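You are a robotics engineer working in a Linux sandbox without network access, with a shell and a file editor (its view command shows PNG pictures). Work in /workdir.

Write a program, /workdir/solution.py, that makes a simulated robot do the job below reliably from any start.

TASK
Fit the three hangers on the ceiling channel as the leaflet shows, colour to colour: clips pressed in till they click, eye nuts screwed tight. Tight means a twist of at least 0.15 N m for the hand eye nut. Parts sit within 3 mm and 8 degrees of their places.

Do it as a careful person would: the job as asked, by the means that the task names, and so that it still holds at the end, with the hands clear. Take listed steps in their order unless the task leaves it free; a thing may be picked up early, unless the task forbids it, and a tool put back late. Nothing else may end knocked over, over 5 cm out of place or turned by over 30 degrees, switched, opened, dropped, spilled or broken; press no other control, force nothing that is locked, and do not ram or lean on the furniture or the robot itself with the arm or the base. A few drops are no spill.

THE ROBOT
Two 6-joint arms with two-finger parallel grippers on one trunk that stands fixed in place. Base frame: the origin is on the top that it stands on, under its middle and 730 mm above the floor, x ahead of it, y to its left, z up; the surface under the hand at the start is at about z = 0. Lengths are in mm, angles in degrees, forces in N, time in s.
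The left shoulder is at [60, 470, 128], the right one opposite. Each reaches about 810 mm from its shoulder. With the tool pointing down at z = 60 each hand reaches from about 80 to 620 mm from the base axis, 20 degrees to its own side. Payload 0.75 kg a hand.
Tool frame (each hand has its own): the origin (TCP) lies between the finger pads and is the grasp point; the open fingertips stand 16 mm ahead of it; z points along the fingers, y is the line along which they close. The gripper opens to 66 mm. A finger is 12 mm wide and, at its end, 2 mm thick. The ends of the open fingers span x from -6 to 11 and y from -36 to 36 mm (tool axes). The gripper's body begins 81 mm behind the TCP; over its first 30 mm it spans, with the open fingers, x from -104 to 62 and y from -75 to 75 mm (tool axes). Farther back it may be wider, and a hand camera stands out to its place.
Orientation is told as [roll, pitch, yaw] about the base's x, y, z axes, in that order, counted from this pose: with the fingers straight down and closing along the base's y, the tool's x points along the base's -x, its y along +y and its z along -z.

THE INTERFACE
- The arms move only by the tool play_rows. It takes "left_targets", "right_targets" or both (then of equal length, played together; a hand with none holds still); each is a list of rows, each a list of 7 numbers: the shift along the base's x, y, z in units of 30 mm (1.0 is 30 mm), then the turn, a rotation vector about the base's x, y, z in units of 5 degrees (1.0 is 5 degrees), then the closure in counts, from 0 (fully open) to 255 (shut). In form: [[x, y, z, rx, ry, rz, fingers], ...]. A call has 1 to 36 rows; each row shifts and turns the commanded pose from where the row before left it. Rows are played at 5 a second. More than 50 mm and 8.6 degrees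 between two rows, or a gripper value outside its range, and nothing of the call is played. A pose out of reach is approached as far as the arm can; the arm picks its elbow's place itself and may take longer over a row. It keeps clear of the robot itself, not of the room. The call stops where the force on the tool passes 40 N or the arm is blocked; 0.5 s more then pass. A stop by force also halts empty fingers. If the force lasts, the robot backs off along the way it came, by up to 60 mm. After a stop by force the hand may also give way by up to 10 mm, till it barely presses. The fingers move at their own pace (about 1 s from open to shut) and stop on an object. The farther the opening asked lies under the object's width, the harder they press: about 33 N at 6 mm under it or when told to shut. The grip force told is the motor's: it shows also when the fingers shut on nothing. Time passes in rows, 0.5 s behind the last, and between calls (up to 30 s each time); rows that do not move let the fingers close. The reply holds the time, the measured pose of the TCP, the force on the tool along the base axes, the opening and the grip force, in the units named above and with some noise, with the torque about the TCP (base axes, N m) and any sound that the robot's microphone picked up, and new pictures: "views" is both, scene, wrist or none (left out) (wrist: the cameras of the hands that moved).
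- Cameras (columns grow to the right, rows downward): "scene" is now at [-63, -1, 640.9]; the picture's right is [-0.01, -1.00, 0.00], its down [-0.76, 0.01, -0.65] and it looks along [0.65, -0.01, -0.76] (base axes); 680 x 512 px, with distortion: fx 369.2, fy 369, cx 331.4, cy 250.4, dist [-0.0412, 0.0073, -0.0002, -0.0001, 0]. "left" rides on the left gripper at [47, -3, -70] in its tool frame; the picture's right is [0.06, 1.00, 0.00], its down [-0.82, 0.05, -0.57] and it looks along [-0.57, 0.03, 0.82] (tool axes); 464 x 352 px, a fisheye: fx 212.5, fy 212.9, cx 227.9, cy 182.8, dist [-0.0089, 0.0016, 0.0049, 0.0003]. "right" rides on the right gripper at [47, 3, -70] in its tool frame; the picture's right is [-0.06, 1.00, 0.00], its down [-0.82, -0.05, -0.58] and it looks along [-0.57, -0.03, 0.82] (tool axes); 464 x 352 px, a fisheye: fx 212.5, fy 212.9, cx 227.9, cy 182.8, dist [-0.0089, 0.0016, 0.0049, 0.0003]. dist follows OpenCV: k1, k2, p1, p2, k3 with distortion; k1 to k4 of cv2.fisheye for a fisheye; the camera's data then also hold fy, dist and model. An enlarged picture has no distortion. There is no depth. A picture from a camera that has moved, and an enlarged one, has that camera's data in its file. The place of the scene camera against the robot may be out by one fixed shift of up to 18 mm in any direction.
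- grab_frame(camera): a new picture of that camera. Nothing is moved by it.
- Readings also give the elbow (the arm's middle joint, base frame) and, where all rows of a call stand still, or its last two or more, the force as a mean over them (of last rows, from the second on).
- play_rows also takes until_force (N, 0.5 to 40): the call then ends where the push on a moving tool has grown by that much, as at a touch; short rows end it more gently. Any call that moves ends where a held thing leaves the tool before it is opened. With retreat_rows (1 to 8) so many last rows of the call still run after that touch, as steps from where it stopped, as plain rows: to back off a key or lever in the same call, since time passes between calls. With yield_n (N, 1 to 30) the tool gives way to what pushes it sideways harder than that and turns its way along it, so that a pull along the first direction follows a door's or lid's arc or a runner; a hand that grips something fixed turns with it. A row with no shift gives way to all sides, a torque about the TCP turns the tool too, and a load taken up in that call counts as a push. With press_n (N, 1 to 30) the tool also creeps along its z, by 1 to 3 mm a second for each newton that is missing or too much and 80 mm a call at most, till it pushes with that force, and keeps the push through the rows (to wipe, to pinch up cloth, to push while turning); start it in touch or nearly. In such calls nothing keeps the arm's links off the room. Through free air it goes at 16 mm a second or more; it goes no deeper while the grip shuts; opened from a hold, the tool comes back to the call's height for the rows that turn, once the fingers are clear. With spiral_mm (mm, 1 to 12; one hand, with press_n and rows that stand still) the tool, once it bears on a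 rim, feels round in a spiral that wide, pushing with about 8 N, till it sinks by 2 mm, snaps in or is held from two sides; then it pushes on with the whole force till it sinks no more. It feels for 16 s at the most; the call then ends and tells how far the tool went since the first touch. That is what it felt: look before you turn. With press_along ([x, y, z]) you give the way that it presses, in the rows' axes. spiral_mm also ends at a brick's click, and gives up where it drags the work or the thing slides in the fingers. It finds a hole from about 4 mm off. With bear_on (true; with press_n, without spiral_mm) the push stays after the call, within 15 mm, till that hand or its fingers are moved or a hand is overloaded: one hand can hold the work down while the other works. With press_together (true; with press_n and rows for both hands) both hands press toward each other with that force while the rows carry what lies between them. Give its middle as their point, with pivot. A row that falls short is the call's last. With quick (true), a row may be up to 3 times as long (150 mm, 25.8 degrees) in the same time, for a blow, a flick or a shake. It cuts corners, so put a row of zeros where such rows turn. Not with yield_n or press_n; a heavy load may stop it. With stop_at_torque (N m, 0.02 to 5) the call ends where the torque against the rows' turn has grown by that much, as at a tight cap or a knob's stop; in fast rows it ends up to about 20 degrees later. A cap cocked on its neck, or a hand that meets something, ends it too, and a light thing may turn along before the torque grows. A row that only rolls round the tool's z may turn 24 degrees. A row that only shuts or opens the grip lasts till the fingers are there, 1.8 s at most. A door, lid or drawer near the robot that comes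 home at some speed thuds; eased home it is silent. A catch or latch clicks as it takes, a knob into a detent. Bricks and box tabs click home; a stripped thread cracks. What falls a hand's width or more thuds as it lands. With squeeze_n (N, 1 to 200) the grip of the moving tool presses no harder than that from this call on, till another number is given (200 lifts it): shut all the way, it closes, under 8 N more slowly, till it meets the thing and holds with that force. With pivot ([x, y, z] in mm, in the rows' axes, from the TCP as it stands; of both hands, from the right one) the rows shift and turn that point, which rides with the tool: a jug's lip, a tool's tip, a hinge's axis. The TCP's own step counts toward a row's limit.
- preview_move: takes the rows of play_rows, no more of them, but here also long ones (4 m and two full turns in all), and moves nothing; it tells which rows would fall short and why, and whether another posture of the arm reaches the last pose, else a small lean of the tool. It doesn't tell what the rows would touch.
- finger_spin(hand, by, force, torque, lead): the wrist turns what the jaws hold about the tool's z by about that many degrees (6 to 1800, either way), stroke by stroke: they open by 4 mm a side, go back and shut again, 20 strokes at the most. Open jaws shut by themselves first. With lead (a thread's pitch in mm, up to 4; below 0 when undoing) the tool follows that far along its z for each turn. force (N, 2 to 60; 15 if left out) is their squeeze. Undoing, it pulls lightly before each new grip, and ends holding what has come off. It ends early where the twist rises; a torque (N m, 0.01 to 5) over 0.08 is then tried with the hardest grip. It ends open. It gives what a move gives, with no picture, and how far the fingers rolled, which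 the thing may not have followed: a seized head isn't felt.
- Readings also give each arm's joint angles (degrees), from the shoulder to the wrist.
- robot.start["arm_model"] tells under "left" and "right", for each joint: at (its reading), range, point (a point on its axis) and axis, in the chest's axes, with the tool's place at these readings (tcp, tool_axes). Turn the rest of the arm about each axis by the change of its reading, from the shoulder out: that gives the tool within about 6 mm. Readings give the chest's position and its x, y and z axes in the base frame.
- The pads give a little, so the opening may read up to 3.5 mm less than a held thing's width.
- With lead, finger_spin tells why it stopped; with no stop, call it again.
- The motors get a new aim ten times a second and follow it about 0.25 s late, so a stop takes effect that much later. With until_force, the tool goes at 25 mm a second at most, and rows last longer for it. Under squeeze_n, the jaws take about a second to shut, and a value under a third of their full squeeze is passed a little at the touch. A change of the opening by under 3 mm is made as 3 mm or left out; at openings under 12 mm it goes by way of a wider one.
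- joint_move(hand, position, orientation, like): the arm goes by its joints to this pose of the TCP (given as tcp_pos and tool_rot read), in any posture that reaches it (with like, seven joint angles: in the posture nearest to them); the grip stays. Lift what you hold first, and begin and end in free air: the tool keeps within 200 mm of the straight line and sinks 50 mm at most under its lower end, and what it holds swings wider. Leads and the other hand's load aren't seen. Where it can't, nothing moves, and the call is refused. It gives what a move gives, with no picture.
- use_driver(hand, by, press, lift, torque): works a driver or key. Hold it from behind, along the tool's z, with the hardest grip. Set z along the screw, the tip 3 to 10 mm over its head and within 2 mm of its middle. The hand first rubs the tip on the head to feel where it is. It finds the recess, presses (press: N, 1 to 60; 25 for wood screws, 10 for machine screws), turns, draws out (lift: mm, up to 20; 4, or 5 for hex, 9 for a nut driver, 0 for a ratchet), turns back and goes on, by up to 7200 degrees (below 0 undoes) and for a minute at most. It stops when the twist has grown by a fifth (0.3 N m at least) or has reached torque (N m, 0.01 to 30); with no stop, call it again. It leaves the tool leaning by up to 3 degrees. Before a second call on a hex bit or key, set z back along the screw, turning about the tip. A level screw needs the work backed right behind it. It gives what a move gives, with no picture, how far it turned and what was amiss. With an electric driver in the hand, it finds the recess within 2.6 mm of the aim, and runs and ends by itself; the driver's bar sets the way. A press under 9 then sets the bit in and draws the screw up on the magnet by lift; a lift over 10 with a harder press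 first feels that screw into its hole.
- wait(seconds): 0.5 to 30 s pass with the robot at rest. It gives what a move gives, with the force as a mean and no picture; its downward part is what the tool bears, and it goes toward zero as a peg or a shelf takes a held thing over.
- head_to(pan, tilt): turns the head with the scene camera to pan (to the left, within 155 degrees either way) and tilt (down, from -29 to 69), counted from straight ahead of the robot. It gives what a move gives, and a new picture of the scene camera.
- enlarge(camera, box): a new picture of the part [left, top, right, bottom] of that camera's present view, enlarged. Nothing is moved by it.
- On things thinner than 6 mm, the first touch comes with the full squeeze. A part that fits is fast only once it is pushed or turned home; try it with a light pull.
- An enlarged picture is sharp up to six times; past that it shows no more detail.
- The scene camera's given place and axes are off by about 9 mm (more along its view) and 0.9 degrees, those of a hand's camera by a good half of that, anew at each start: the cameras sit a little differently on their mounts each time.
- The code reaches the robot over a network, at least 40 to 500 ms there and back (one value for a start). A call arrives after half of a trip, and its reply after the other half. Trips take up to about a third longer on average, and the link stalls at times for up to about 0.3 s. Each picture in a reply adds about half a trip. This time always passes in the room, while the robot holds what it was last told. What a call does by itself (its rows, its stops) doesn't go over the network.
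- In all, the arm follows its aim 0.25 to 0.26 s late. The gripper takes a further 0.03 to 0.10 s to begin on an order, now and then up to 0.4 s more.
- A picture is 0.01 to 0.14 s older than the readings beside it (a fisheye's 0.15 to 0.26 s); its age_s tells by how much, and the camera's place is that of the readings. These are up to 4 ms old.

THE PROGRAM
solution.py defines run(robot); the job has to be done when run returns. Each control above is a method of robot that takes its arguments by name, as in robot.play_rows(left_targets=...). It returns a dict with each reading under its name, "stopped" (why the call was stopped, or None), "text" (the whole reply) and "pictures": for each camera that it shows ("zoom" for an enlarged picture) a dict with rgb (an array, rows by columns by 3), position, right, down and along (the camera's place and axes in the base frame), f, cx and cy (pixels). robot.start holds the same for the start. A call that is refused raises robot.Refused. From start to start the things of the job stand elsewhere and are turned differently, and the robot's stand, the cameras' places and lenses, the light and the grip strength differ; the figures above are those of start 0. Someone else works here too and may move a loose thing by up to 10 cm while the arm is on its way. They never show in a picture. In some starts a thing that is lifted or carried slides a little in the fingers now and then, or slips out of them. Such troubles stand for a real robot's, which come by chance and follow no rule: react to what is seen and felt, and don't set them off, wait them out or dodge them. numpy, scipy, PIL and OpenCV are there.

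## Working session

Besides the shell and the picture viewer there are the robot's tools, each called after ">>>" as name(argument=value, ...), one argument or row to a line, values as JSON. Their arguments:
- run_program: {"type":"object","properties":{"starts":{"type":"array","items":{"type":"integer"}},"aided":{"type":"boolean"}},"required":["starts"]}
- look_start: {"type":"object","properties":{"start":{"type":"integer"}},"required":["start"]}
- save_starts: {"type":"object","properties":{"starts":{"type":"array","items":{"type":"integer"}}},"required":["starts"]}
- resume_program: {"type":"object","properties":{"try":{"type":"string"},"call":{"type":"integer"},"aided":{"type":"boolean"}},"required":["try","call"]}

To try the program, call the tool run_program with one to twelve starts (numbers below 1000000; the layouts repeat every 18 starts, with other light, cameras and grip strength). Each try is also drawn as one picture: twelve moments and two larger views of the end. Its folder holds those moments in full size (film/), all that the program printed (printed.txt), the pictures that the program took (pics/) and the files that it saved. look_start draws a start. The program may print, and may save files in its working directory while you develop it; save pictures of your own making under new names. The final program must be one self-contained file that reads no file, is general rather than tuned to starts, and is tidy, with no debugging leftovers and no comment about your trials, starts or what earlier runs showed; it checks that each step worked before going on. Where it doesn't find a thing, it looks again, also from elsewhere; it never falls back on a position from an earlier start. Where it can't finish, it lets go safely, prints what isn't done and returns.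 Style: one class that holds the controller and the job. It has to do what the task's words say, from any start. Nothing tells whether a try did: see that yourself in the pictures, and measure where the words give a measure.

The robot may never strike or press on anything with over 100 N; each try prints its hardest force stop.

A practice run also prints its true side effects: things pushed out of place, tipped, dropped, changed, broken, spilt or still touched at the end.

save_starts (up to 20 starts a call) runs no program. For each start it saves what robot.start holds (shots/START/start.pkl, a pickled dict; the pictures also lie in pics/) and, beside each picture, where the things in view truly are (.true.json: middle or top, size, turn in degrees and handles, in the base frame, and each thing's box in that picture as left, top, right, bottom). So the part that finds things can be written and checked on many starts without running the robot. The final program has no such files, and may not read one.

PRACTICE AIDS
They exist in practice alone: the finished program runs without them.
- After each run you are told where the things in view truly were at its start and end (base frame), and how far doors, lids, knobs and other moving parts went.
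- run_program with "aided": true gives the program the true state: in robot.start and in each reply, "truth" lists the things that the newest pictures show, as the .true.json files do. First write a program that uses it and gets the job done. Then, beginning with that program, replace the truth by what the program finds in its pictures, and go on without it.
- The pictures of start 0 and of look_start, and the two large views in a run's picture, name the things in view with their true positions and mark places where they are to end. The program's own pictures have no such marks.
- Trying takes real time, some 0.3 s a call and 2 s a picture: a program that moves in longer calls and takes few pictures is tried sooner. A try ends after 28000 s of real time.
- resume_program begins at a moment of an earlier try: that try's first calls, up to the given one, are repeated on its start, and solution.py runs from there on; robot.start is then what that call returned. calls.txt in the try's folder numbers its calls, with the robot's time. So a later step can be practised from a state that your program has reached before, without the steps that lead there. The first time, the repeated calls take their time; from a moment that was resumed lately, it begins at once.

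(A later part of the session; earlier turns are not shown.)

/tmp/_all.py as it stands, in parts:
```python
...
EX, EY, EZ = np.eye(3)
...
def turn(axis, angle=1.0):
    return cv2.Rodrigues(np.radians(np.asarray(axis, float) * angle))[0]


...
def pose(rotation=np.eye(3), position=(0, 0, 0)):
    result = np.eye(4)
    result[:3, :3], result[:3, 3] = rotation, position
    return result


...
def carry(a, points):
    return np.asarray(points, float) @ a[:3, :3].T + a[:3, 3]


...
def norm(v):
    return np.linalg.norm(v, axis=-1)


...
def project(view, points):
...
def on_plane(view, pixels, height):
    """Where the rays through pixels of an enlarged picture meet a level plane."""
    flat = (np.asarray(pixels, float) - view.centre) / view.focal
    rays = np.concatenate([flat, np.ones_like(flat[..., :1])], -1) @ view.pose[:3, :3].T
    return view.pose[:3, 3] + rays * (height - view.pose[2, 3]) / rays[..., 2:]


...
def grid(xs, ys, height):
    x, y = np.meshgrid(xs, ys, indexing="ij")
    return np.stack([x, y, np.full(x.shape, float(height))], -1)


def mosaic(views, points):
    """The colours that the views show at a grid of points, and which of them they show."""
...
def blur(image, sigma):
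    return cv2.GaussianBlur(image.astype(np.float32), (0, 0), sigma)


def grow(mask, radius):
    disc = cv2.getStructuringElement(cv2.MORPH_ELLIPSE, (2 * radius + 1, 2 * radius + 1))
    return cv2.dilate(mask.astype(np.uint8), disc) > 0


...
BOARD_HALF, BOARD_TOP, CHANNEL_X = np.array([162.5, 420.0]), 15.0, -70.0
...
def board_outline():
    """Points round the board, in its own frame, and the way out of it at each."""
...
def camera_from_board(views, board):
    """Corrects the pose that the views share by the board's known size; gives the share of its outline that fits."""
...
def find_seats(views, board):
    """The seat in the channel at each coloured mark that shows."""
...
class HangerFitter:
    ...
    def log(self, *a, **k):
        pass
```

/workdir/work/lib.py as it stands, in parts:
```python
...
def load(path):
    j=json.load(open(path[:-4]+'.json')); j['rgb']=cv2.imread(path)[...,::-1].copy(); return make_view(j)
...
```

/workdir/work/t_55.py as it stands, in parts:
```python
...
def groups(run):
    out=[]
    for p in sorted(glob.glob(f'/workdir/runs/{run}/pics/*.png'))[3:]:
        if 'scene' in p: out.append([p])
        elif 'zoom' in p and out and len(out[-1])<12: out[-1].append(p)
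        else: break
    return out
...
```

```bash
cd /workdir && cat > work/t_58.py <<'E'
import sys; sys.path.insert(0,'/workdir/work'); from t_55 import *
import os,re
def rough(view,wood,full=0.03,sig=2,hp=0):
    cell = 3.0
    xs, ys = np.arange(0, 750, cell), np.arange(-800, 800, cell)
    colours, seen = mosaic([view], grid(xs, ys, BOARD_TOP))
    w=np.log(colours+4)@wood; w=blur(w,sig)-(blur(w,hp) if hp else 0)
    slopes = [np.clip(g, -full, full) * ~grow(~seen, 4) for g in np.gradient(w)]
    points, outward = board_outline(); out=[]
    for yaw in np.arange(-24, 24.1, 1.5):
        for scale in (0.96, 1.0, 1.04):
            at = np.round((points @ turn(EZ, yaw).T)[:, :2] * scale / cell).astype(int)
            low, total = at.min(0), 0
            for slope, weight in zip(slopes, turn(EZ, yaw) @ outward.T):
                kernel = np.zeros(at.max(0) - low + 1, np.float32)
                kernel[tuple((at - low).T)] = weight / (full * len(at))
                total = total + cv2.matchTemplate(slope.astype(np.float32), kernel, cv2.TM_CCORR)
            i, j = np.unravel_index(total.argmax(), total.shape)
            out.append((total[i,j],pose(turn(EZ, yaw), (xs[i - low[0]], ys[j - low[1]], 0))))
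    return sorted(out,key=lambda e:-e[0])
C=np.array([(x*162.5,y*420,15) for x in (-1,1) for y in (-1,1)])
if __name__=='__main__':
  runs={}
  for d in sorted(glob.glob('/workdir/runs/*/pics/006_scene.png')):
    r=d.split('/')[3]
    if int(r[:3])>=29: runs[int(r.split('start')[1])]=r
  V={'old':([-.5,2,-.5],.03,2,0),'chroma':([-1,2,-1],.015,2,0),'shade':([-2,3.15,-1],.03,2,0),'shade2':([-2,3.15,-1],.02,1.5,0),'hp':([-.5,2,-.5],.03,2,6),'mix':([-1.5,3,-1],.03,2,8)}
  print(list(V))
  for s,r in sorted(runs.items())[int(sys.argv[1])::2]:
    g=groups(r)[0]; sc=load(g[0]); views=[load(p) for p in g[1:]]
    R={k:rough(sc,*v) for k,v in V.items()}
    for k in ('hp','shade','old'):
        board=R[k][0][1]
        for v in views: v.pose=sc.pose
        sh=camera_from_board(views,board)
        if sh>0.8: break
    told=sc.pose; sc.pose=views[0].pose; px=project(sc,carry(board,C)); sc.pose=told; T=on_plane(sc,px,15)
    txt=''
    for k in V:
        e=[norm(carry(b,C)-T).max() for _,b in R[k]]; far=[sc_ for (sc_,_),x in zip(R[k],e) if x>36][0]; near=max([sc_ for (sc_,_),x in zip(R[k],e) if x<=28]+[0])
        txt+=' | %2.0f %.2f %+.2f'%(e[0],R[k][0][0],near-far)
    print('%2d %.2f %d'%(s,sh,len(find_seats(views,board))),txt,flush=True)
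E
(for i in 0 1; do OMP_NUM_THREADS=1 OPENBLAS_NUM_THREADS=1 timeout 550 python3 -u work/t_58.py $i > work/o58_$i.txt 2>&1 & done; wait); cat work/o58_*.txt | sort -n
```

```text
 0 0.83 3  | 35 0.79 -0.75 | 31 0.88 -0.03 | 31 0.87 -0.07 | 32 0.93 -0.05 | 40 0.67 -0.67 | 35 0.68 -0.63
['old', 'chroma', 'shade', 'shade2', 'hp', 'mix']
['old', 'chroma', 'shade', 'shade2', 'hp', 'mix']
 1 0.97 3  | 16 0.79 +0.03 | 12 0.86 +0.29 | 18 0.67 +0.10 | 14 0.76 +0.13 | 31 0.66 +0.09 | 31 0.66 +0.09
 2 1.00 3  | 21 0.91 +0.18 | 20 0.76 +0.19 | 20 0.77 +0.09 | 17 0.86 +0.17 | 41 0.85 -0.13 | 41 0.76 -0.06
 3 0.98 3  | 24 0.84 +0.11 | 20 0.85 +0.27 | 22 0.77 +0.13 | 22 0.86 +0.18 | 41 0.74 -0.11 | 30 0.64 -0.12
 4 0.95 3  | 23 0.87 +0.14 | 18 0.78 +0.20 | 21 0.70 +0.04 | 21 0.77 +0.10 | 39 0.77 -0.08 | 20 0.68 +0.02
 5 0.97 3  | 12 0.85 +0.15 |  5 0.83 +0.32 | 14 0.64 +0.11 | 12 0.70 +0.16 | 12 0.59 +0.05 | 12 0.60 +0.17
 6 0.99 3  | 17 0.76 +0.06 |  8 0.90 +0.35 | 14 0.82 +0.25 | 11 0.90 +0.27 | 21 0.62 +0.07 | 17 0.69 +0.25
 7 1.00 3  | 16 0.78 +0.02 | 13 0.84 +0.27 | 13 0.85 +0.28 | 14 0.94 +0.28 | 33 0.74 +0.13 | 15 0.73 +0.22
 8 0.99 3  | 22 0.85 +0.12 | 19 0.84 +0.24 | 20 0.74 +0.08 | 20 0.84 +0.13 | 40 0.70 -0.07 | 47 0.65 -0.14
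 9 0.96 3  | 13 0.86 +0.12 | 10 0.83 +0.30 | 11 0.91 +0.31 | 11 0.95 +0.29 | 24 0.64 +0.05 | 11 0.75 +0.29
10 0.99 3  |  8 0.87 +0.16 |  7 0.92 +0.32 | 10 0.82 +0.30 | 10 0.88 +0.28 | 77 0.66 -0.20 | 17 0.65 +0.09
11 0.96 3  | 17 0.81 +0.07 |  9 0.92 +0.33 | 14 0.86 +0.20 | 14 0.95 +0.23 | 18 0.62 +0.10 | 17 0.70 +0.15
12 0.97 3  | 19 0.91 +0.18 | 15 0.84 +0.26 | 17 0.83 +0.22 | 17 0.94 +0.27 | 40 0.79 -0.03 | 17 0.79 +0.06
13 0.96 3  | 17 0.90 +0.13 | 14 0.75 +0.18 | 17 0.78 +0.19 | 17 0.90 +0.23 | 37 0.75 -0.06 | 17 0.71 +0.01
14 0.97 3  | 10 0.75 +0.04 | 10 0.87 +0.33 | 12 0.84 +0.29 | 12 0.92 +0.22 | 28 0.63 +0.11 | 13 0.72 +0.17
15 0.96 3  | 11 0.80 +0.16 |  7 0.77 +0.27 | 12 0.68 +0.22 | 10 0.75 +0.22 | 29 0.54 +0.02 | 14 0.58 +0.12
16 0.91 3  | 22 0.81 +0.05 | 19 0.82 +0.17 | 23 0.77 +0.09 | 23 0.85 +0.15 | 42 0.77 -0.10 | 42 0.64 -0.00
17 1.00 3  | 19 0.89 +0.15 | 15 0.83 +0.27 | 17 0.81 +0.16 | 17 0.93 +0.22 | 37 0.77 -0.14 | 35 0.70 +0.00
18 0.96 3  | 34 0.77 +0.03 | 11 0.86 +0.31 | 13 0.84 +0.26 | 13 0.90 +0.24 | 31 0.62 +0.09 | 15 0.70 +0.19
19 0.98 3  | 14 0.93 +0.16 | 14 0.88 +0.26 | 12 0.79 +0.24 | 12 0.88 +0.21 | 16 0.75 +0.27 | 16 0.78 +0.30
20 1.00 3  | 12 0.86 +0.10 |  8 0.85 +0.22 | 10 0.88 +0.37 |  8 0.97 +0.37 | 26 0.71 +0.27 | 12 0.72 +0.25
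21 0.98 3  | 19 0.87 +0.14 | 17 0.84 +0.21 | 19 0.81 +0.14 | 19 0.90 +0.22 | 39 0.79 -0.05 | 19 0.75 +0.03
22 0.95 3  | 19 0.87 +0.18 | 15 0.80 +0.21 | 19 0.78 +0.16 | 18 0.85 +0.21 | 39 0.82 -0.00 | 16 0.79 +0.08
23 0.96 3  | 12 0.85 +0.15 |  8 0.70 +0.19 | 10 0.62 +0.19 | 10 0.70 +0.19 | 12 0.62 +0.12 | 10 0.61 +0.22
24 1.00 3  | 11 0.90 +0.14 |  8 0.91 +0.36 | 11 0.93 +0.34 | 11 0.95 +0.32 | 22 0.69 +0.22 | 11 0.78 +0.29
25 1.00 3  | 46 0.77 -0.03 | 11 0.88 +0.30 | 12 0.80 +0.27 | 16 0.87 +0.24 | 27 0.63 +0.14 | 17 0.67 +0.15
26 0.99 3  | 11 0.92 +0.17 | 11 0.85 +0.32 | 11 0.84 +0.32 | 11 0.91 +0.33 | 13 0.74 +0.22 | 13 0.77 +0.29
27 0.96 3  | 19 0.84 +0.11 | 15 0.70 +0.18 | 18 0.78 +0.18 | 17 0.89 +0.22 | 36 0.75 -0.07 | 18 0.71 +0.10
28 0.99 3  | 14 0.90 +0.18 | 11 0.90 +0.30 | 14 0.90 +0.41 | 13 0.97 +0.30 | 14 0.71 +0.25 | 14 0.82 +0.37
29 0.81 3  | 37 0.83 -0.83 | 34 0.78 -0.77 | 31 0.78 -0.70 | 34 0.87 -0.23 | 31 0.49 -0.49 | 31 0.57 -0.46
30 0.97 3  | 25 0.91 +0.10 | 17 0.80 +0.26 | 20 0.76 +0.12 | 20 0.81 +0.14 | 37 0.79 -0.08 | 21 0.70 +0.03
31 0.95 3  | 19 0.77 +0.05 | 11 0.74 +0.22 | 16 0.74 +0.18 | 16 0.86 +0.22 | 32 0.60 +0.06 | 19 0.62 +0.10
32 0.97 3  | 19 0.77 +0.05 | 15 0.84 +0.28 | 15 0.86 +0.20 | 15 0.94 +0.18 | 35 0.77 +0.09 | 15 0.76 +0.22
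33 0.96 3  | 13 0.92 +0.20 | 15 0.86 +0.27 | 15 0.92 +0.31 | 15 0.98 +0.31 | 15 0.79 +0.30 | 15 0.86 +0.40
34 0.92 3  | 17 0.79 +0.08 | 14 0.79 +0.22 | 17 0.76 +0.18 | 17 0.90 +0.22 | 35 0.74 -0.02 | 35 0.70 +0.06
35 0.99 3  | 21 0.80 +0.11 | 19 0.82 +0.31 | 27 0.71 +0.09 | 21 0.81 +0.12 | 38 0.72 -0.72 | 38 0.64 -0.03
36 0.98 3  |  7 0.79 +0.12 |  4 0.77 +0.31 | 10 0.69 +0.17 |  8 0.73 +0.16 | 10 0.61 +0.13 | 10 0.61 +0.16
37 0.97 3  | 17 0.84 +0.08 | 11 0.86 +0.30 | 14 0.78 +0.21 | 13 0.84 +0.23 | 17 0.67 +0.11 | 14 0.72 +0.21
38 0.99 3  | 14 0.93 +0.17 | 13 0.86 +0.25 | 14 0.85 +0.25 | 13 0.97 +0.23 | 35 0.81 +0.17 | 14 0.82 +0.24
39 0.98 3  | 32 0.73 +0.00 |  5 0.82 +0.23 | 10 0.78 +0.16 | 10 0.86 +0.20 | 24 0.56 +0.08 | 12 0.62 +0.09
40 0.94 3  | 13 0.83 +0.14 |  8 0.73 +0.18 |  8 0.70 +0.21 |  8 0.78 +0.28 | 14 0.62 +0.16 | 14 0.63 +0.23
41 0.96 3  | 17 0.90 +0.16 | 12 0.85 +0.31 | 13 0.81 +0.27 | 15 0.91 +0.26 | 35 0.77 +0.04 | 13 0.80 +0.32
42 0.99 3  | 14 0.83 +0.16 | 11 0.75 +0.25 | 13 0.69 +0.23 | 12 0.77 +0.22 | 14 0.54 +0.05 | 14 0.57 +0.19
43 0.99 3  | 54 0.78 -0.03 |  8 0.90 +0.32 | 12 0.80 +0.21 | 12 0.88 +0.19 | 25 0.64 +0.13 | 12 0.69 +0.20
44 1.00 3  | 21 0.87 +0.13 | 21 0.88 +0.29 | 23 0.84 +0.17 | 23 0.89 +0.20 | 43 0.77 -0.08 | 28 0.67 +0.03
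45 0.93 3  | 19 0.79 +0.04 | 13 0.83 +0.32 | 15 0.80 +0.17 | 15 0.91 +0.15 | 30 0.70 +0.09 | 17 0.68 +0.19
46 0.96 3  | 15 0.82 +0.10 | 14 0.89 +0.33 | 16 0.86 +0.32 | 12 0.95 +0.34 | 32 0.73 +0.18 | 16 0.75 +0.26
47 0.97 3  | 14 0.80 +0.07 |  9 0.91 +0.30 | 11 0.85 +0.27 | 12 0.93 +0.28 | 16 0.63 +0.10 | 14 0.70 +0.23
48 0.95 3  | 16 0.89 +0.18 | 14 0.87 +0.28 | 15 0.85 +0.28 | 16 0.95 +0.30 | 34 0.73 +0.07 | 15 0.79 +0.18
49 0.96 3  | 19 0.88 +0.15 | 15 0.78 +0.26 | 16 0.80 +0.17 | 16 0.92 +0.23 | 39 0.75 -0.15 | 39 0.69 -0.03
50 0.97 3  |  7 0.87 +0.16 |  5 0.78 +0.23 | 11 0.72 +0.23 |  9 0.78 +0.20 |  9 0.67 +0.22 |  9 0.66 +0.24
51 0.96 3  | 15 0.88 +0.18 | 16 0.87 +0.28 | 17 0.85 +0.16 | 17 0.95 +0.20 | 33 0.79 +0.15 | 17 0.82 +0.40
52 0.92 3  | 11 0.86 +0.13 |  9 0.83 +0.26 | 12 0.87 +0.28 | 11 0.95 +0.25 | 14 0.67 +0.22 | 11 0.75 +0.28
53 1.00 3  | 22 0.85 +0.12 | 19 0.83 +0.28 | 19 0.78 +0.12 | 19 0.90 +0.22 | 39 0.81 -0.23 | 39 0.74 -0.08
54 0.97 3  | 20 0.83 +0.03 | 22 0.69 +0.12 | 20 0.72 +0.10 | 18 0.81 +0.14 | 41 0.80 -0.06 | 40 0.70 -0.02
59 0.95 3  | 17 0.72 +0.01 | 10 0.83 +0.30 | 14 0.72 +0.18 | 14 0.80 +0.15 | 28 0.60 +0.11 | 17 0.65 +0.12
63 0.96 3  | 21 0.78 +0.04 | 10 0.81 +0.27 | 15 0.83 +0.35 | 15 0.89 +0.24 | 24 0.61 +0.17 | 18 0.67 +0.24
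68 0.97 3  | 16 0.90 +0.15 | 14 0.85 +0.30 | 15 0.92 +0.22 | 15 0.95 +0.23 | 15 0.78 +0.22 | 15 0.85 +0.30
```

```bash
cd /workdir && sed -n 155,194p runs/048_start63/calls.txt | tr '\n' ';'; echo; ls runs/048_start63/pics | grep png | sed -n '30,80p' | tr '\n' ' '
```

```text
155 306.4 s play_rows;156 312.6 s play_rows;157 312.7 s grab_frame;158 313.3 s enlarge;159 314.9 s play_rows;160 315.9 s play_rows;161 317.4 s play_rows;162 319.2 s play_rows;163 321.8 s play_rows;164 322.6 s play_rows;165 324.0 s play_rows;166 326.0 s play_rows;167 328.5 s play_rows;168 330.5 s play_rows;169 331.3 s joint_move;170 336.6 s play_rows;171 336.7 s enlarge;172 336.8 s enlarge;173 336.9 s enlarge;174 337.1 s enlarge;175 337.2 s enlarge;176 337.4 s enlarge;177 354.0 s play_rows;178 355.8 s play_rows;179 362.7 s play_rows;180 362.8 s grab_frame;181 363.4 s enlarge;182 364.9 s play_rows;183 365.9 s play_rows;184 367.5 s play_rows;185 369.3 s play_rows;186 371.9 s play_rows;187 372.7 s play_rows;188 374.1 s play_rows;189 376.0 s play_rows;190 378.0 s play_rows;191 378.8 s joint_move;192 385.3 s play_rows;193 385.4 s enlarge;194 385.6 s enlarge;
084_left.png 085_zoom.png 086_zoom.png 106_left.png 107_zoom.png 120_left.png 121_zoom.png 132_right.png 134_right.png 137_right.png 139_right.png 142_right.png 144_right.png 146_right.png 151_right.png 152_zoom.png 163_right.png 164_zoom.png 165_zoom.png 186_left.png 187_zoom.png 202_zoom.png 203_zoom.png 204_zoom.png 205_zoom.png 206_zoom.png 207_zoom.png 212_left.png 213_zoom.png 226_zoom.png 227_zoom.png 228_zoom.png 229_zoom.png 230_zoom.png 231_zoom.png 237_right.png 238_zoom.png 239_zoom.png 243_right.png 244_zoom.png 245_zoom.png 249_right.png 250_zoom.png 251_zoom.png 256_right.png 257_zoom.png 258_zoom.png 263_right.png 264_zoom.png 265_zoom.png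 271_right.png 
```

```bash
cd /workdir && python3 - <<'E'
import cv2,numpy as np
d='runs/048_start63/pics/'
n=['186_left','187_zoom','212_left','213_zoom','203_zoom','205_zoom','207_zoom','227_zoom','229_zoom','231_zoom','226_zoom','230_zoom']
ims=[]
for x in n:
    im=cv2.resize(cv2.imread(d+x+'.png'),(400,300)); cv2.putText(im,x,(4,16),0,.55,(0,255,255),2); ims.append(im)
cv2.imwrite('work/a.png',np.vstack([np.hstack(ims[i:i+4]) for i in range(0,12,4)]))
E
grep -n woodiness src/*.py; ls runs/048_start63/film
```

```text
src/b_board.py:8:def woodiness(colours):
src/b_board.py:30:    slopes = [np.clip(g, -0.03, 0.03) * ~grow(~seen, 4) for g in np.gradient(blur(woodiness(colours), 2))]
00_0s.png
01_65s.png
02_105s.png
03_136s.png
04_192s.png
05_269s.png
06_376s.png
07_534s.png
08_739s.png
09_869s.png
10_1017s.png
11_1139s.png
```

View /workdir/work/a.png

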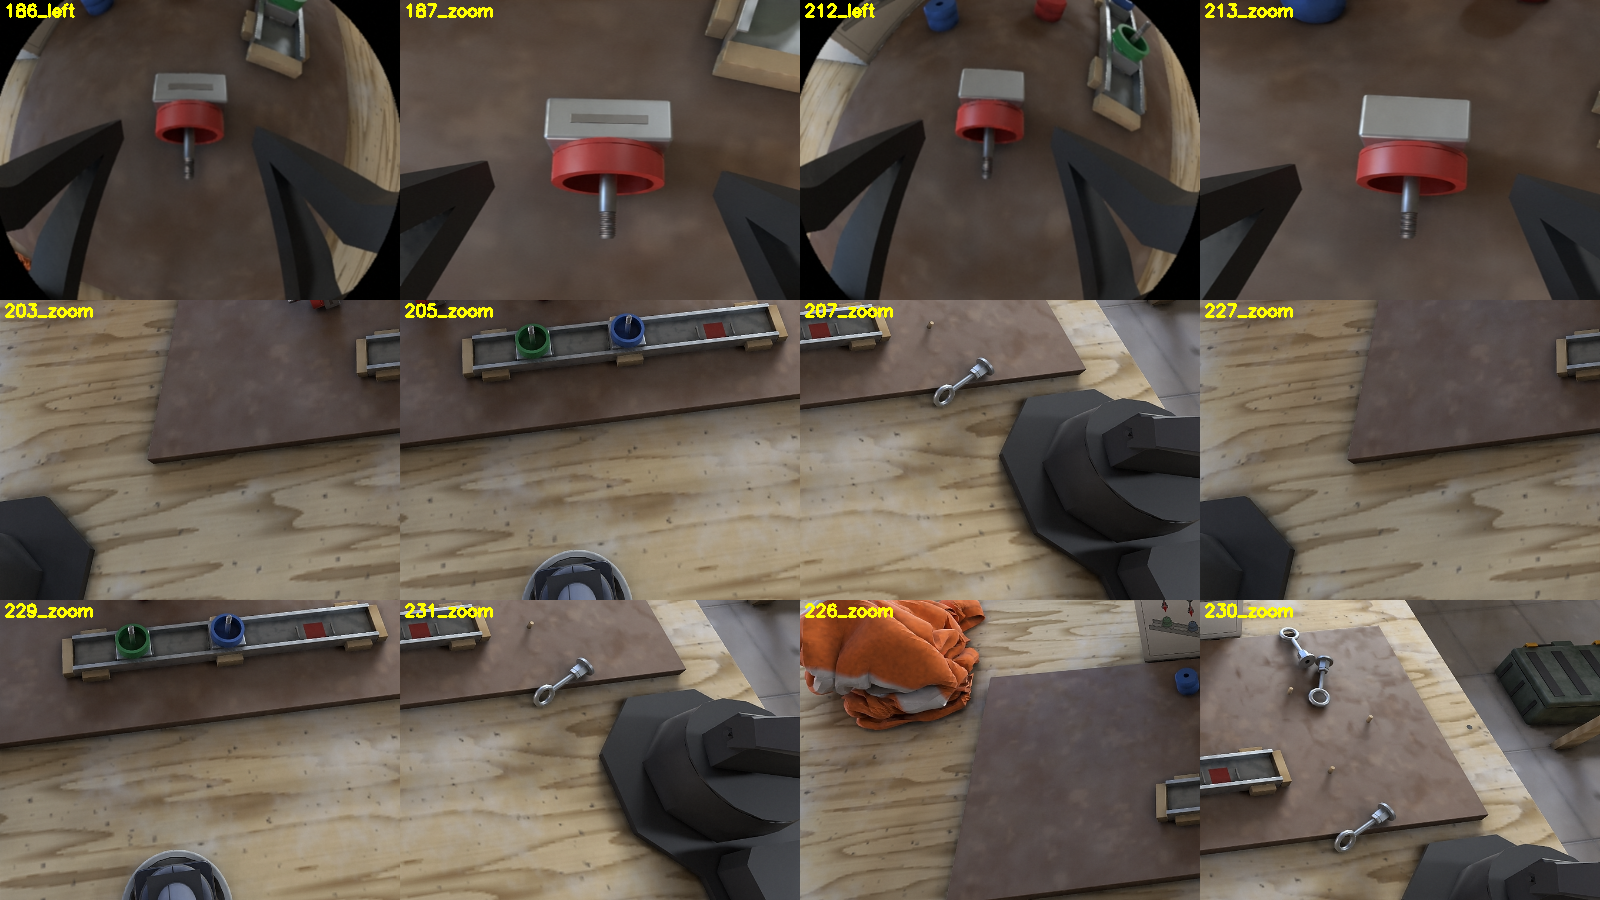

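```bash
cd /workdir && python3 - <<'E'
import cv2,numpy as np
a=cv2.imread('runs/048_start63/film/06_376s.png'); b=cv2.imread('runs/048_start63/film/07_534s.png'); print(a.shape)
cv2.imwrite('work/a.png',np.hstack([cv2.resize(x[150:330,40:300],None,fx=3,fy=3,interpolation=cv2.INTER_CUBIC) for x in (a,b)]))
E
cat work/dev.py; sed -n 722,800p src/e_robot.py; grep -n "def put_away" -A22 src/e_robot.py
```

```text
(400, 640, 3)
import sys,os; sys.path.insert(0,'/workdir/work')
from fitdims import *
class Dev(HangerFitter):
    ncall=0; npic=0; out=open('log.txt','a')
    def call(self,name,**a):
        self.ncall+=1
        t=time.time()
        try: return super().call(name,**a)
        finally: w=self.wall.setdefault(name,[0,0]); w[0]+=1; w[1]+=time.time()-t
    wall={}; t0=time.time()
    def run(self):
        super().run(); self.log('WALL %.0f cpu %.0f rss %d'%(time.time()-self.t0,time.process_time(),__import__('resource').getrusage(0).ru_maxrss/1024),{k:(n,round(t)) for k,(n,t) in self.wall.items()})
    def log(self,*a,view=None,shapes=(),**more):
        tag='@%.0f'%(time.time()-self.t0) if a[0] in('DONE','scan') else ''
        if view is not None:
            self.npic+=1; im=view.rgb.copy()
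            for sh,pl in shapes: overlay(sh,pl,view,im)
            tag='o%03d'%self.npic; cv2.imwrite(tag+'.jpg',im[...,::-1])
            pickle.dump((pack(view),shapes,more),open(tag+'.pkl','wb'))
        print('%4d %6.1f'%(self.ncall,self.reading['t']),' '.join(str(x) for x in a).replace('np.float64',''),tag,flush=True,file=self.out)
    def save(self,name):
        d={k:v for k,v in vars(self).items() if k not in('robot','reading')}
        pickle.dump(d,open(f'ck_{name}.pkl','wb')); print('CHECKPOINT',name,self.ncall)
    @classmethod
    def restore(cls,robot,path):
        s=cls.__new__(cls); vars(s).update(pickle.load(open('/workdir/runs/'+path,'rb'))); s.robot=robot; s.reading=robot.start
        return s
def bare(robot):
    s=Dev.__new__(Dev); s.robot=robot; s.reading=robot.start; s.heard=''; s.arms={}; s.parts=[]
    for h in HANDS:
        s.arms[h]=Record(closure=255 if robot.start[h+'_grasp_force']>3 else 0,errors=np.zeros(21),sightings=[],held=None); s.take_reading(h); s.guess_command(h)
    return s
        """Turns the tool about its own z, till the last joint reads so many degrees."""
        aim = self.arms[hand].aim
        angles = np.linspace(aim[5], to, int(abs(to - aim[5]) / rate) + 2)[1:]
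        return self.send(hand, [np.r_[aim[:5], angle] for angle in angles], **options)

    def release(self, hand, part):
        self.arms[hand].held = None
        self.grip(hand, part.hold.opening)
        self.line(hand, backed(self.tool(hand), STAND_OFF), 0.3)

    def set_down(self, hand, place, above=3.0):
        """Lowers the held part from over a place till it bears on the ground, and lets go."""
        part = self.arms[hand].held
        self.line(hand, shifted(place, above * EZ) @ inverse(part.grip), 0.3)
        if not any(self.meets(hand, 5, above + 10) for _ in range(3)):
            raise Setback(f"the {part.kind} does not come to bear on the ground")
        self.press(hand, 0)
        part.place, part.views = self.tool(hand) @ part.grip, []
        self.log("set down", gap(place, part.place))
        self.release(hand, part)

    def put_away(self, hand):
        """Sets the held part down, upright if it can be, on a free spot near by. Its grip need not be known well."""
        part = self.arms[hand].held
        at, things = self.tool(hand) @ part.grip, self.things(but=part)
        grasp = Record(tool=inverse(part.grip), opening=part.hold.opening, cost=0)
        spots = self.free_spots(Record(kind=part.kind, place=at), things, hand, at[:3, 3], [hand])
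        for rotation in (np.eye(3), at[:3, :3])[not stands_up(grasp):]:
            drops = [Record(hand=hand, hold=grasp, place=place, cost=cost)
                     for cost, place in places_on(part.kind, rotation, spots)]
            for drop in islice(self.ranked(drops, things, 0.03), 1):
                self.trying = [drop]
                self.travel(hand, shifted(drop.tool, HOVER * EZ))
                return self.set_down(hand, drop.place, 18)
        raise Setback(f"there is no free spot for the {part.kind}")

    # ------------------------------------------------------------ fitting

    def aim(self, hand, goal, colour):
        """Measures the held part and its hanger from beside it, and brings it over its place; gives that place."""
        part, below = self.arms[hand].held, self.fitted(colour)
        self.bring(hand, look_out(part.kind, goal, part.grip))
        axis = part.grip[:3, 2]
        off_axis = norm(np.cross(part.grip[:3, 3] + GRIP_HEIGHT[part.kind] * axis, axis))
        if angle_between(axis, -EZ) > (4 if part.kind == "nut" else 8) or off_axis > (3 if part.kind == "nut" else 6):
            raise Setback(f"the {part.kind} sits askew in the fingers")
        found = self.measure_hanger(hand, colour, len(below))
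        if found is None:
            raise Setback(f"the {colour} hanger does not look as it should")
        goal = found @ inverse(below[0].place if below else self.seats[colour]) @ goal
        self.line(hand, shifted(goal, (ENTRY[part.kind] + HOP) * EZ) @ inverse(part.grip))
        return goal

    def entries(self, hand, goal, colour):
        """Sets the held part on its hanger again and again, feeling round; gives its place whenever it goes in."""
        part = self.arms[hand].held
        entry = ENTRY[part.kind]
        for radius in (1.0, 2.0):
            place = self.aim(hand, goal, colour)
            joints = self.settle(hand, shifted(place, (entry + 4) * EZ), part.grip, 0.8, 2, 4)
            for offset in np.vstack([np.zeros((2, 3)), radius * circle(4) @ goal[:3, :3].T]):
                self.hop(hand, joints + self.remedy(hand, part.grip, np.r_[offset - 6 * EZ, 0, 0, 0]), part.grip)
                miss = gap(self.tool(hand) @ part.grip, shifted(place, offset))
                self.log("  attempt", offset, miss, self.reading[hand + "_force"])
                joints = joints + 0.4 * self.remedy(hand, part.grip, miss * [1, 1, 0, 0, 0, 0])
                self.meets(hand, 5, self.height_over(hand, place) - entry + 5)
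                self.log("  height", round(self.height_over(hand, place) - entry, 1))
                if self.height_over(hand, place) < entry - 2.7:
                    yield shifted(place, offset)
                    self.line(hand, shifted(place, (entry + 4) * EZ) @ inverse(part.grip), 0.2)
                    self.line(hand, shifted(place, (entry + 6) * EZ) @ inverse(part.grip))
                else:
                    self.press(hand, 0)
            self.line(hand, shifted(self.tool(hand), 20 * EZ))
        raise Setback(f"the {part.kind} does not go on")

    def fit_clip(self, hand, goal, colour):
        """Presses the held clip into the channel till it clicks, and then a little harder."""
        part, self.heard = self.arms[hand].held, ""
743:    def put_away(self, hand):
744-        """Sets the held part down, upright if it can be, on a free spot near by. Its grip need not be known well."""
745-        part = self.arms[hand].held
746-        at, things = self.tool(hand) @ part.grip, self.things(but=part)
747-        grasp = Record(tool=inverse(part.grip), opening=part.hold.opening, cost=0)
748-        spots = self.free_spots(Record(kind=part.kind, place=at), things, hand, at[:3, 3], [hand])
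749-        for rotation in (np.eye(3), at[:3, :3])[not stands_up(grasp):]:
750-            drops = [Record(hand=hand, hold=grasp, place=place, cost=cost)
751-                     for cost, place in places_on(part.kind, rotation, spots)]
752-            for drop in islice(self.ranked(drops, things, 0.03), 1):
753-                self.trying = [drop]
754-                self.travel(hand, shifted(drop.tool, HOVER * EZ))
755-                return self.set_down(hand, drop.place, 18)
756-        raise Setback(f"there is no free spot for the {part.kind}")
757-
758-    # ------------------------------------------------------------ fitting
759-
760-    def aim(self, hand, goal, colour):
761-        """Measures the held part and its hanger from beside it, and brings it over its place; gives that place."""
762-        part, below = self.arms[hand].held, self.fitted(colour)
763-        self.bring(hand, look_out(part.kind, goal, part.grip))
764-        axis = part.grip[:3, 2]
765-        off_axis = norm(np.cross(part.grip[:3, 3] + GRIP_HEIGHT[part.kind] * axis, axis))
```

View /workdir/work/a.png

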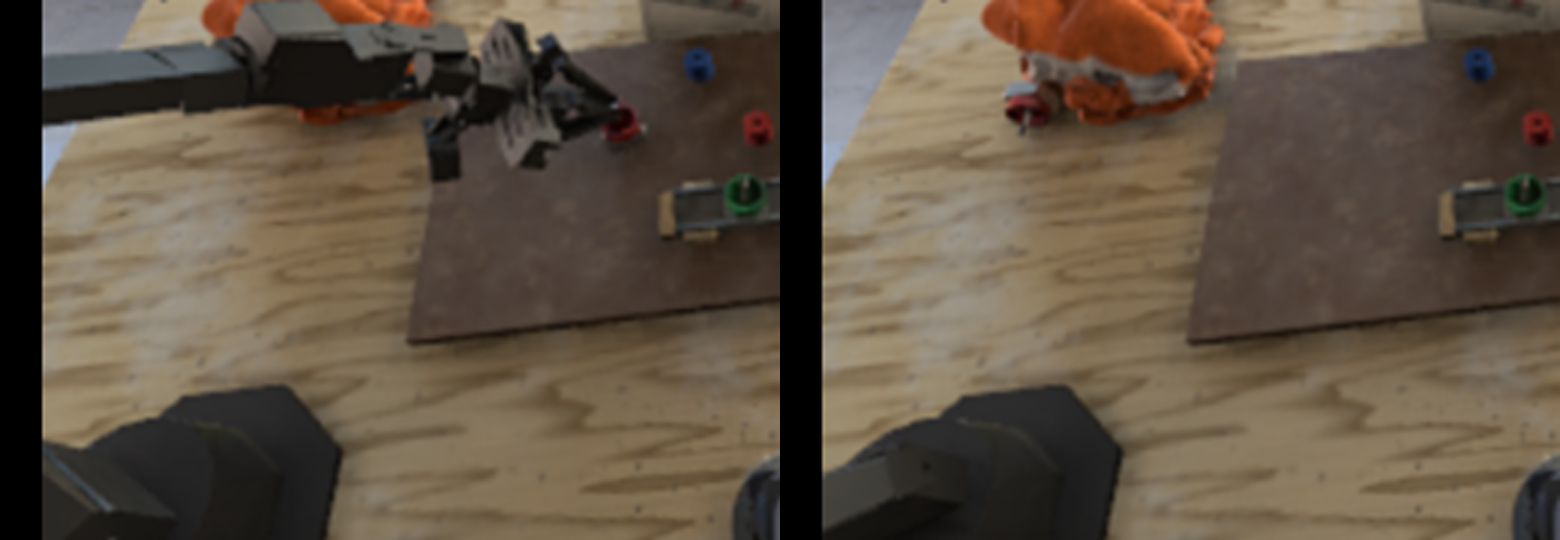

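```bash
cd /workdir && cat > solution.py <<'E'
def run(robot):
    s = robot.start
    print(s.get("stopped"), s.get("heard"), s["left_grip_width"], s["left_grasp_force"], s["left_tcp_pos"], s["left_tool_rot"])
    robot.grab_frame(camera="left")
    robot.grab_frame(camera="scene")
    r = robot.wait(seconds=1)
    print(r.get("heard"), r["left_grip_width"])
E
```

```text
(no output)
```

>>> resume_program(
  try="048_start63",
  call=190,
  aided=true,
)

```text
start 63: the program ran to its end; ended at 380 s after 3 calls; force stops 0; side effects: hg clip red is still touched; picture: runs/049_start63/film.png
truly, at the start (base frame, mm): rubber damper middle [428.0, -150.0, 28.0], turned -100.0 degrees; rubber damper middle [457.0, 55.0, 28.0], turned -122.0 degrees; rubber damper middle [364.0, -2.0, 28.0], turned 23.0 degrees; hanger clip middle [259.0, 133.0, 36.0], turned 147.0 degrees; hand eye nut middle [185.0, -349.0, 18.0], turned -136.0 degrees; hanger clip middle [325.0, 333.0, 35.0], turned 126.0 degrees; hand eye nut middle [404.0, -379.0, 22.0], turned -114.0 degrees; hanger clip middle [329.0, 172.0, 36.0], turned -167.0 degrees; hand eye nut middle [481.0, -369.0, 22.0], turned 93.0 degrees; orange work t-shirt middle [542.0, 449.0, 44.0], its own corners (two of the hem, then the upper outer ends) [[550.0, 355.0, 4.0], [523.0, 459.0, 2.0], [671.0, 368.0, 12.0], [483.0, 380.0, 1.0]], the middle of its top edge [574.0, 559.0, 4.0], 12% lying open; ceiling channel middle [278.0, -93.0, 24.0], turned -90.0 degrees; hanger kit board middle [348.0, -93.0, 14.0], turned -90.0 degrees; hanger leaflet middle [620.0, -93.0, 133.0], turned -90.0 degrees
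truly, at the end (base frame, mm): rubber damper middle [428.0, -150.0, 28.0], turned -100.0 degrees; rubber damper middle [457.0, 55.0, 28.0], turned -122.0 degrees; rubber damper middle [364.0, -2.0, 28.0], turned 23.0 degrees; hanger clip middle [278.0, 17.0, 46.0], turned 91.0 degrees; hand eye nut middle [185.0, -349.0, 18.0], turned -136.0 degrees; hanger clip middle [278.0, -93.0, 46.0], turned -90.0 degrees; hand eye nut middle [404.0, -379.0, 22.0], turned -114.0 degrees; hanger clip middle [376.0, 130.0, 93.0], turned -74.0 degrees; hand eye nut middle [481.0, -369.0, 22.0], turned 93.0 degrees; hanger kit board middle [348.0, -93.0, 14.0], turned -90.0 degrees; ceiling channel middle [278.0, -93.0, 24.0], turned -90.0 degrees; hanger leaflet middle [620.0, -93.0, 133.0], turned -90.0 degrees; orange work t-shirt middle [542.0, 449.0, 43.0], its own corners (two of the hem, then the upper outer ends) [[550.0, 355.0, 3.0], [523.0, 459.0, 2.0], [671.0, 368.0, 12.0], [483.0, 380.0, 1.0]], the middle of its top edge [574.0, 559.0, 4.0], 12% lying open
None None 4.1 32.7 [369.7, 136.5, 122.1] [-2.3, 44.8, 101.5]
None 4.1
```

```bash
cd /workdir && cp work/v_048.py solution.py; sed -n 798,908p src/e_robot.py; grep -h "STOPPED" runs/*/log.txt | cut -c13-90 | sed 's/[0-9.\-]\+/N/g' | sort | uniq -c | sort -rn | head; grep -h -B2 -A4 "left the tool" runs/03[45]*/log.txt | cut -c1-170 | head -70
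```

```text
    def fit_clip(self, hand, goal, colour):
        """Presses the held clip into the channel till it clicks, and then a little harder."""
        part, self.heard = self.arms[hand].held, ""
        for place in self.entries(hand, goal, colour):
            self.line(hand, shifted(place, 2 * EZ) @ inverse(part.grip), 0.2)
            self.log("down", gap(place, self.tool(hand) @ part.grip))
            for force in (8, 14, 18, 22, 25, 28, 31, 33):
                self.press(hand, force)
                if "snap" in self.heard or "click" in self.heard:
                    part.on, part.place = colour, shifted(place, self.height_over(hand, place) * EZ)
                    self.log("clicked", force, gap(place, self.tool(hand) @ part.grip))
                    self.press(hand, min(force + 3, 33))
                    self.press(hand, 0)
                    return self.release(hand, part)
            self.press(hand, 0)

    def fit_damper(self, hand, goal, colour):
        """Slides the held damper down the stud into the clip's cup."""
        part = self.arms[hand].held
        place = next(self.entries(hand, goal, colour))
        for height in (22, 15, 8, 1):
            self.line(hand, shifted(place, height * EZ) @ inverse(part.grip), 0.2)
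            self.log("down", gap(place, self.tool(hand) @ part.grip), self.reading[hand + "_force"])
            if self.reading[hand + "_force"][2] > 9:
                break
        self.meets(hand, 5, 8)
        self.press(hand, 0)
        part.place = place
        self.release(hand, part)
        for pushes_left in (2, 1, 0):
            if self.measure_hanger(hand, colour, 2) is not None:
                part.on = colour
                return
            if pushes_left:
                self.push_damper(hand, place @ part.hold.tool)
        self.forget(part)
        raise Setback("the damper is not in its cup")

    def push_damper(self, hand, tool):
        """Pushes a damper down with the fingertips, one on each side of the stud."""
        self.line(hand, backed(tool, 62))
        self.grip(hand, 14)
        for height in range(54, 11, -6):
            self.line(hand, backed(tool, height), 0.2)
            if self.reading[hand + "_force"][2] > 12:
                break
        self.line(hand, backed(tool, 62))
        self.grip(hand, 50)

    def fit_nut(self, hand, goal, colour):
        """Sets the held nut on the stud and screws it tight. It is not pulled at, which would lift the channel."""
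        part = self.arms[hand].held
        part.place = next(self.entries(hand, goal, colour))
        part.on, part.tight, self.arms[hand].held = colour, False, None
        self.tighten(hand, part)

    def tighten(self, hand, part):
        """Screws the nut between the fingers on by half turns, and then in short steps till it is tight."""
        arm, bears, width, twist = self.arms[hand], False, self.opening(hand), 0.0
        for _ in range(50):
            if arm.joints[5] > LAST_TURN - 8:
                self.press(hand, 0)
                self.grip(hand, 46)
                self.spin(hand, arm.joints[5] - 180, 20)
                over = pointing_down(part.place[:3, 3] + 68 * EZ, heading(-self.tool(hand)[:3, 0]))
                self.settle(hand, over, within=1.5, height=2, tries=3)
                self.grip(hand, 0)
                if not self.holds(hand, part):
                    break
                self.press(hand, 3)
            if bears:
                self.spin(hand, arm.aim[5] + 6, 3)
            stopped = not bears and self.spin(hand, LAST_TURN, 12, stop_at_torque=0.15)["stopped"]
            before, twist, prised = twist, self.reading[hand + "_moment"][2], self.opening(hand) - width
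            part.place = pose(turn(EZ, heading(self.tool(hand)[:3, 0])), part.place[:3, 3])
            self.log("twist", round(arm.joints[5]), twist, self.opening(hand), gap(part.place, self.tool(hand))[:3], self.reading[hand + "_force"])
            if bears and twist > TIGHT and (prised > 2.2 or before > TIGHT and (prised > 1.3 or twist > VERY_TIGHT)):
                part.tight = True
                self.log("tight", hand=hand)
                self.spin(hand, arm.aim[5] - 3, 3)
                break
            bears = bears or bool(stopped) or twist > 0.14
        self.press(hand, 0)
        self.release(hand, part)
        part.tight = part.tight and self.measure_nut(hand, part)
        if not part.tight:
            raise Setback("the nut is not tight on its stud yet")

    def measure_nut(self, hand, part):
        """Whether a nut stands on its stud; finds anew how it is turned."""
        view = self.close_view(hand, carry(part.place, corners_of(SHAPES["nut"])), 10)
        spread, reaches = np.array([2, 2, 2, 0.5, 0.5, 5]), (3, 2, 1.2, 0.8, 0.5)
        fits = [fit_edges(SHAPES["nut"], part.place @ pose(turn(EZ, yaw)), [view], spread, reaches)
                for yaw in range(-75, 91, 15)]
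        found, share = max(fits, key=lambda fit: fit[1])
        self.log("nut", gap(part.place, found), round(share, 2), np.round([f[1] for f in fits], 2), view=view, shapes=[(SHAPES["nut"], found)], prior=part.place)
        part.place = pose(turn(EZ, heading(found[:3, 0])), part.place[:3, 3])
        return share > 0.36

    def retighten(self, part):
        """Looks at a nut that was put on its stud, takes hold of it again and screws it tight."""
        for has_looked in (False, True):
            picks = [Record(hand=hand, hold=grasp, place=part.place, cost=0) for hand in HANDS for grasp in fitting_holds(part)]
            pick = next(self.ranked(picks, self.things(but=part)), None)
            if pick is None:
                raise Setback("no hand reaches the nut")
            self.use(pick.hand)
            self.grip(pick.hand, pick.hold.opening)
            self.travel(pick.hand, backed(pick.tool, STAND_OFF))
            self.sight(pick.hand)
            if not has_looked and not self.measure_nut(pick.hand, part):
     76 STOPPED stopped in row N (right hand): the torque grew by the amount asked; th
     18 STOPPED stopped in row N (right hand): the held thing left the tool; the comm
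     12 STOPPED stopped in row N (left hand): the held thing left the tool; the comman
     11 STOPPED stopped in row N (right hand): the held thing left the tool; the comma
      9 STOPPED stopped in row N (right hand): the torque grew by the amount asked; t
      4 STOPPED stopped in row N (left hand): the held thing left the tool; the comma
      3 STOPPED stopped in row N (left hand): the torque grew by the amount asked; the
      1 STOPPED stopped in row N (right hand): the force on the tool passed its limit
  44  108.2 closed 38.9 33.2 [ 0.37 -0.34 -0.31 -0.26  0.02 -0.24] 
  45  110.4   travel left 1 12.0 [18 18] [ -81.99   -7.12  141.23   70.21   35.19 -103.86] 
  46  118.0 STOPPED stopped in row 33 (left hand): the held thing left the tool; the commanded pose is now the measured one [-0.4, 0.1, 0.3] [0.03, 0.02, 0.0] 
  46  118.0 SETBACK clip green the clip has slipped out of the fingers 
  49  122.2   travel left 1 12.0 [18 18] [ 13.82 -21.39 101.66   0.13  99.92  18.15] 
  56  127.3 scan damper green [456.  13.] 0 0.74; clip red [419. 160.] 81 0.73; damper red [ 467. -227.] 0 0.72; damper blue [475. -73.] 0 0.70; clip green [206. 167.] 0 
  56  127.3 plan clip blue stage 1 left 0.0 5.2 [-18.  13. 115.   0.  53.  81.] [-81.  42.  65.   0.  74.  13.] [131. -51.  -0.] w 40 
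--
 221  460.4 closed 38.9 33.1 [ 0.08  0.83  0.56  0.16 -0.19  0.37] 
 222  462.4   travel left 1 2.9 [18 18] [-61.13  35.32  65.74   0.12  79.01 -58.32] 
 223  465.1 STOPPED stopped in row 8 (left hand): the held thing left the tool; the commanded pose is now the measured one [-0.5, 0.1, 0.1] [-0.01, -0.01, -0.02] 
 223  465.1 SETBACK clip green the clip has slipped out of the fingers 
 225  468.1   travel left 1 12.0 [18 18] [ 13.8  -21.49 101.82   0.13  99.88  18.11] 
 232  473.6 scan damper green [456.  13.] 0 0.74; damper red [ 467. -227.] 0 0.72; damper blue [475. -73.] 0 0.69; clip green [231. 128.] 0 0.69; nut None [ 344. -337.] 9
 232  473.6 plan clip green stage 0 left 0.0 0.0 [-62.  16. 106.   0.  58. -34.] [-64.  35.  75.   0.  71. 119.] [269.  28.  16.] w 40 
--
 424  849.2 closed 4.5 33.0 [-0.99 -1.54 -0.26  0.19  0.44 -0.85] 
 425  851.2   travel right 1 11.4 [18 18] [ 70.84  -9.48 135.53   1.99  54.26 -24.34] 
 426  854.0 STOPPED stopped in row 11 (right hand): the held thing left the tool; the commanded pose is now the measured one [0.0, 0.2, 0.5] [-0.04, -0.01, 0.01] 
 426  854.0 SETBACK nut green the nut has slipped out of the fingers 
 428  857.0   travel right 1 12.0 [18 18] [-22.1  -25.13 104.64   1.82 101.08 -18.59] 
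 435  862.7 scan nut None [ 344. -337.] 94 0.68; nut None [ 379. -427.] 94 0.55; nut None [ 134. -210.] 98 0.52; @1049
 435  862.7 plan nut blue stage 1 right 3.0 2.9 [ 65.  -2. 155. 131.  20.  34.] [  42.   12.  137.   58.   71. -147.] [ 107. -191.    0.] w 6 
--
 475  954.0 closed 4.5 33.1 [-0.06  0.28 -0.46  0.18 -0.3  -0.11] 
 476  957.2   travel right 1 12.0 [18 18] [  53.49   -3.    144.57   86.64   48.93 -130.09] 
 477  961.5 STOPPED stopped in row 18 (right hand): the held thing left the tool; the commanded pose is now the measured one [-1.0, -1.4, -0.6] [-0.03, -0.01, -0.02] 
 477  961.5 SETBACK nut blue the nut has slipped out of the fingers 
 479  964.6   travel right 1 12.0 [18 18] [-22.09 -25.08 104.54   1.81 101.16 -18.58] 
 486  969.7 scan nut None [ 344. -337.] 94 0.68; nut None [162. -82.] 99 0.59; nut None [ 379. -427.] 94 0.54; @1151
 486  969.7 plan nut red stage 1 right 0.6 2.4 [ 41.  -1. 141. -51.  38. -71.] [   2.   22.  119.   76.   67. -135.] [ 417. -253.   15.] w 6 
--
  64  139.7   hop [ 0.11 -0.37 -0.33 -0.29 -0.1   0.15] [-0.1, 0.4, 1.0] 
  66  142.2 closed 38.9 28.2 [ 0.25  0.45  0.04 -0.01 -0.16  0.34] 
  67  143.9 STOPPED stopped in row 7 (left hand): the held thing left the tool; the commanded pose is now the measured one [1.5, -0.3, -0.1] [-0.06, 0.01, 0.0] 
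  67  143.9 SETBACK clip green the clip has slipped out of the fingers 
  70  148.5   travel left 1 12.0 [18 18] [ 14.8  -25.89 105.11   3.92 100.29  14.83] 
  77  153.3 scan damper green [432.  68.] 0 0.71; damper blue [350.  96.] 0 0.71; damper red [351.  -9.] 0 0.71; clip green [216. 193.] 0 0.67; clip blue [454. 245.] 81 0
  77  153.3 plan clip blue stage 1 left 0.6 6.9 [-45.  21. 106.  52.  47. -97.] [-76.  60.  39.  49.  72.  93.] [362. -86.  15.] w 40 
--
 316  643.9 closed 28.7 7.9 [-0.04 -0.42 -1.01 -0.19 -0.38  0.01] 
 317  646.0   travel right 3 2.0 [18 18] [60.15 22.96 77.19  0.05 79.67  4.71] 
 318  649.1 STOPPED stopped in row 9 (right hand): the held thing left the tool; the commanded pose is now the measured one [-0.2, -1.9, 0.5] [-0.04, 0.05, 0.04] 
 318  649.1 SETBACK damper blue the damper has slipped out of the fingers 
 320  652.2   travel right 1 12.0 [18 18] [-20.17 -24.62 103.87   0.15 100.69 -15.54] 
 327  657.7 scan damper red [351.  -9.] 0 0.71; damper blue [159. -58.] 0 0.66; nut None [ 206. -214.] 96 0.60; nut None [ 336. -289.] 96 0.57; nut None [ 409. -483.] 96 
 327  657.7 plan damper red stage 0 right 0.0 1.1 [ 58.  43.  60.  -1.  78. -30.] [ 51.   5. 115.   0.  59. -24.] [ 278. -195.   39.] w 30 
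--
  43  108.3 closed 39.0 27.5 [-0.8   0.9  -0.2   0.27  0.04 -0.02] 
  44  110.6   travel left 1 2.9 [18 18] [-61.61  34.95  66.04   0.49  78.16 -59.29] 
  45  113.7 STOPPED stopped in row 9 (left hand): the held thing left the tool; the commanded pose is now the measured one [0.6, -0.5, 0.5] [-0.06, 0.02, 0.04] 
  45  113.7 SETBACK clip green the clip has slipped out of the fingers 
  47  117.1   travel left 1 12.0 [18 18] [ 21.79 -22.02 102.2    0.51  99.3   24.12] 
  54  123.5 scan damper green [396.  68.] 0 0.72; clip red [342. 152.] 80 0.70; damper red [408. -14.] 89 0.65; damper blue [ 325. -107.] 0 0.64; clip green [201.   9.] 8
  54  123.5 plan clip blue stage 1 left 2.2 5.0 [ -28.   15.  115.  -16.   22. -150.] [-66.  46.  69.  60.  32. -77.] [ 406. -113.   15.] w 40 
--
 258  596.0 closed 28.8 6.7 [-0.18 -0.22  0.71 -0.41  0.05 -0.38] 
 259  598.3   travel left 3 2.0 [18. 18.] [-65.52  37.82  52.07   0.15  89.6   16.76] 
 260  601.1 STOPPED stopped in row 6 (left hand): the held thing left the tool; the commanded pose is now the measured one [-1.4, 2.1, -0.9] [0.0, -0.02, -0.01] 
 260  601.1 SETBACK damper green the damper has slipped out of the fingers 
 262  604.5   travel left 1 12.0 [18 18] [ 21.79 -22.01 102.06   0.49  99.45  24.1 ] 
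 269  610.2 scan damper green [391.  74.] 0 0.70; damper red [409. -14.] 0 0.68; damper blue [ 325. -107.] 0 0.64; nut None [ 167. -226.] 82 0.60; nut None [ 337. -359.] 
 269  610.2 plan damper blue stage 0 right 0.0 1.1 [55. 30. 83. -3. 69. 18.] [60. 22. 91. -2. 69. -7.] [ 266. -114.   40.] w 30 
--
  42  111.0   hop [-0.32  0.49  1.04  0.1  -0.04  0.09] [0.2, 0.2, 0.3] 
  44  113.7 closed 38.9 27.0 [ 0.09  0.49  1.23  0.13 -0.11  0.13] 
  45  116.1 STOPPED stopped in row 7 (left hand): the held thing left the tool; the commanded pose is now the measured one [0.6, -1.0, -1.5] [-0.04, 0.02, 0.01] 
  45  116.1 SETBACK clip green the clip has slipped out of the fingers 
  47  119.4   travel left 1 12.0 [18 18] [ 14.71 -23.68 103.78   2.1  100.54  17.54] 
  54  125.1 scan damper blue [ 347. -113.] 85 0.71; damper red [410.  63.] 0 0.70; damper green [482. -16.] 0 0.70; clip red [373. 198.] 78 0.66; clip blue [349. 327.] 80
```

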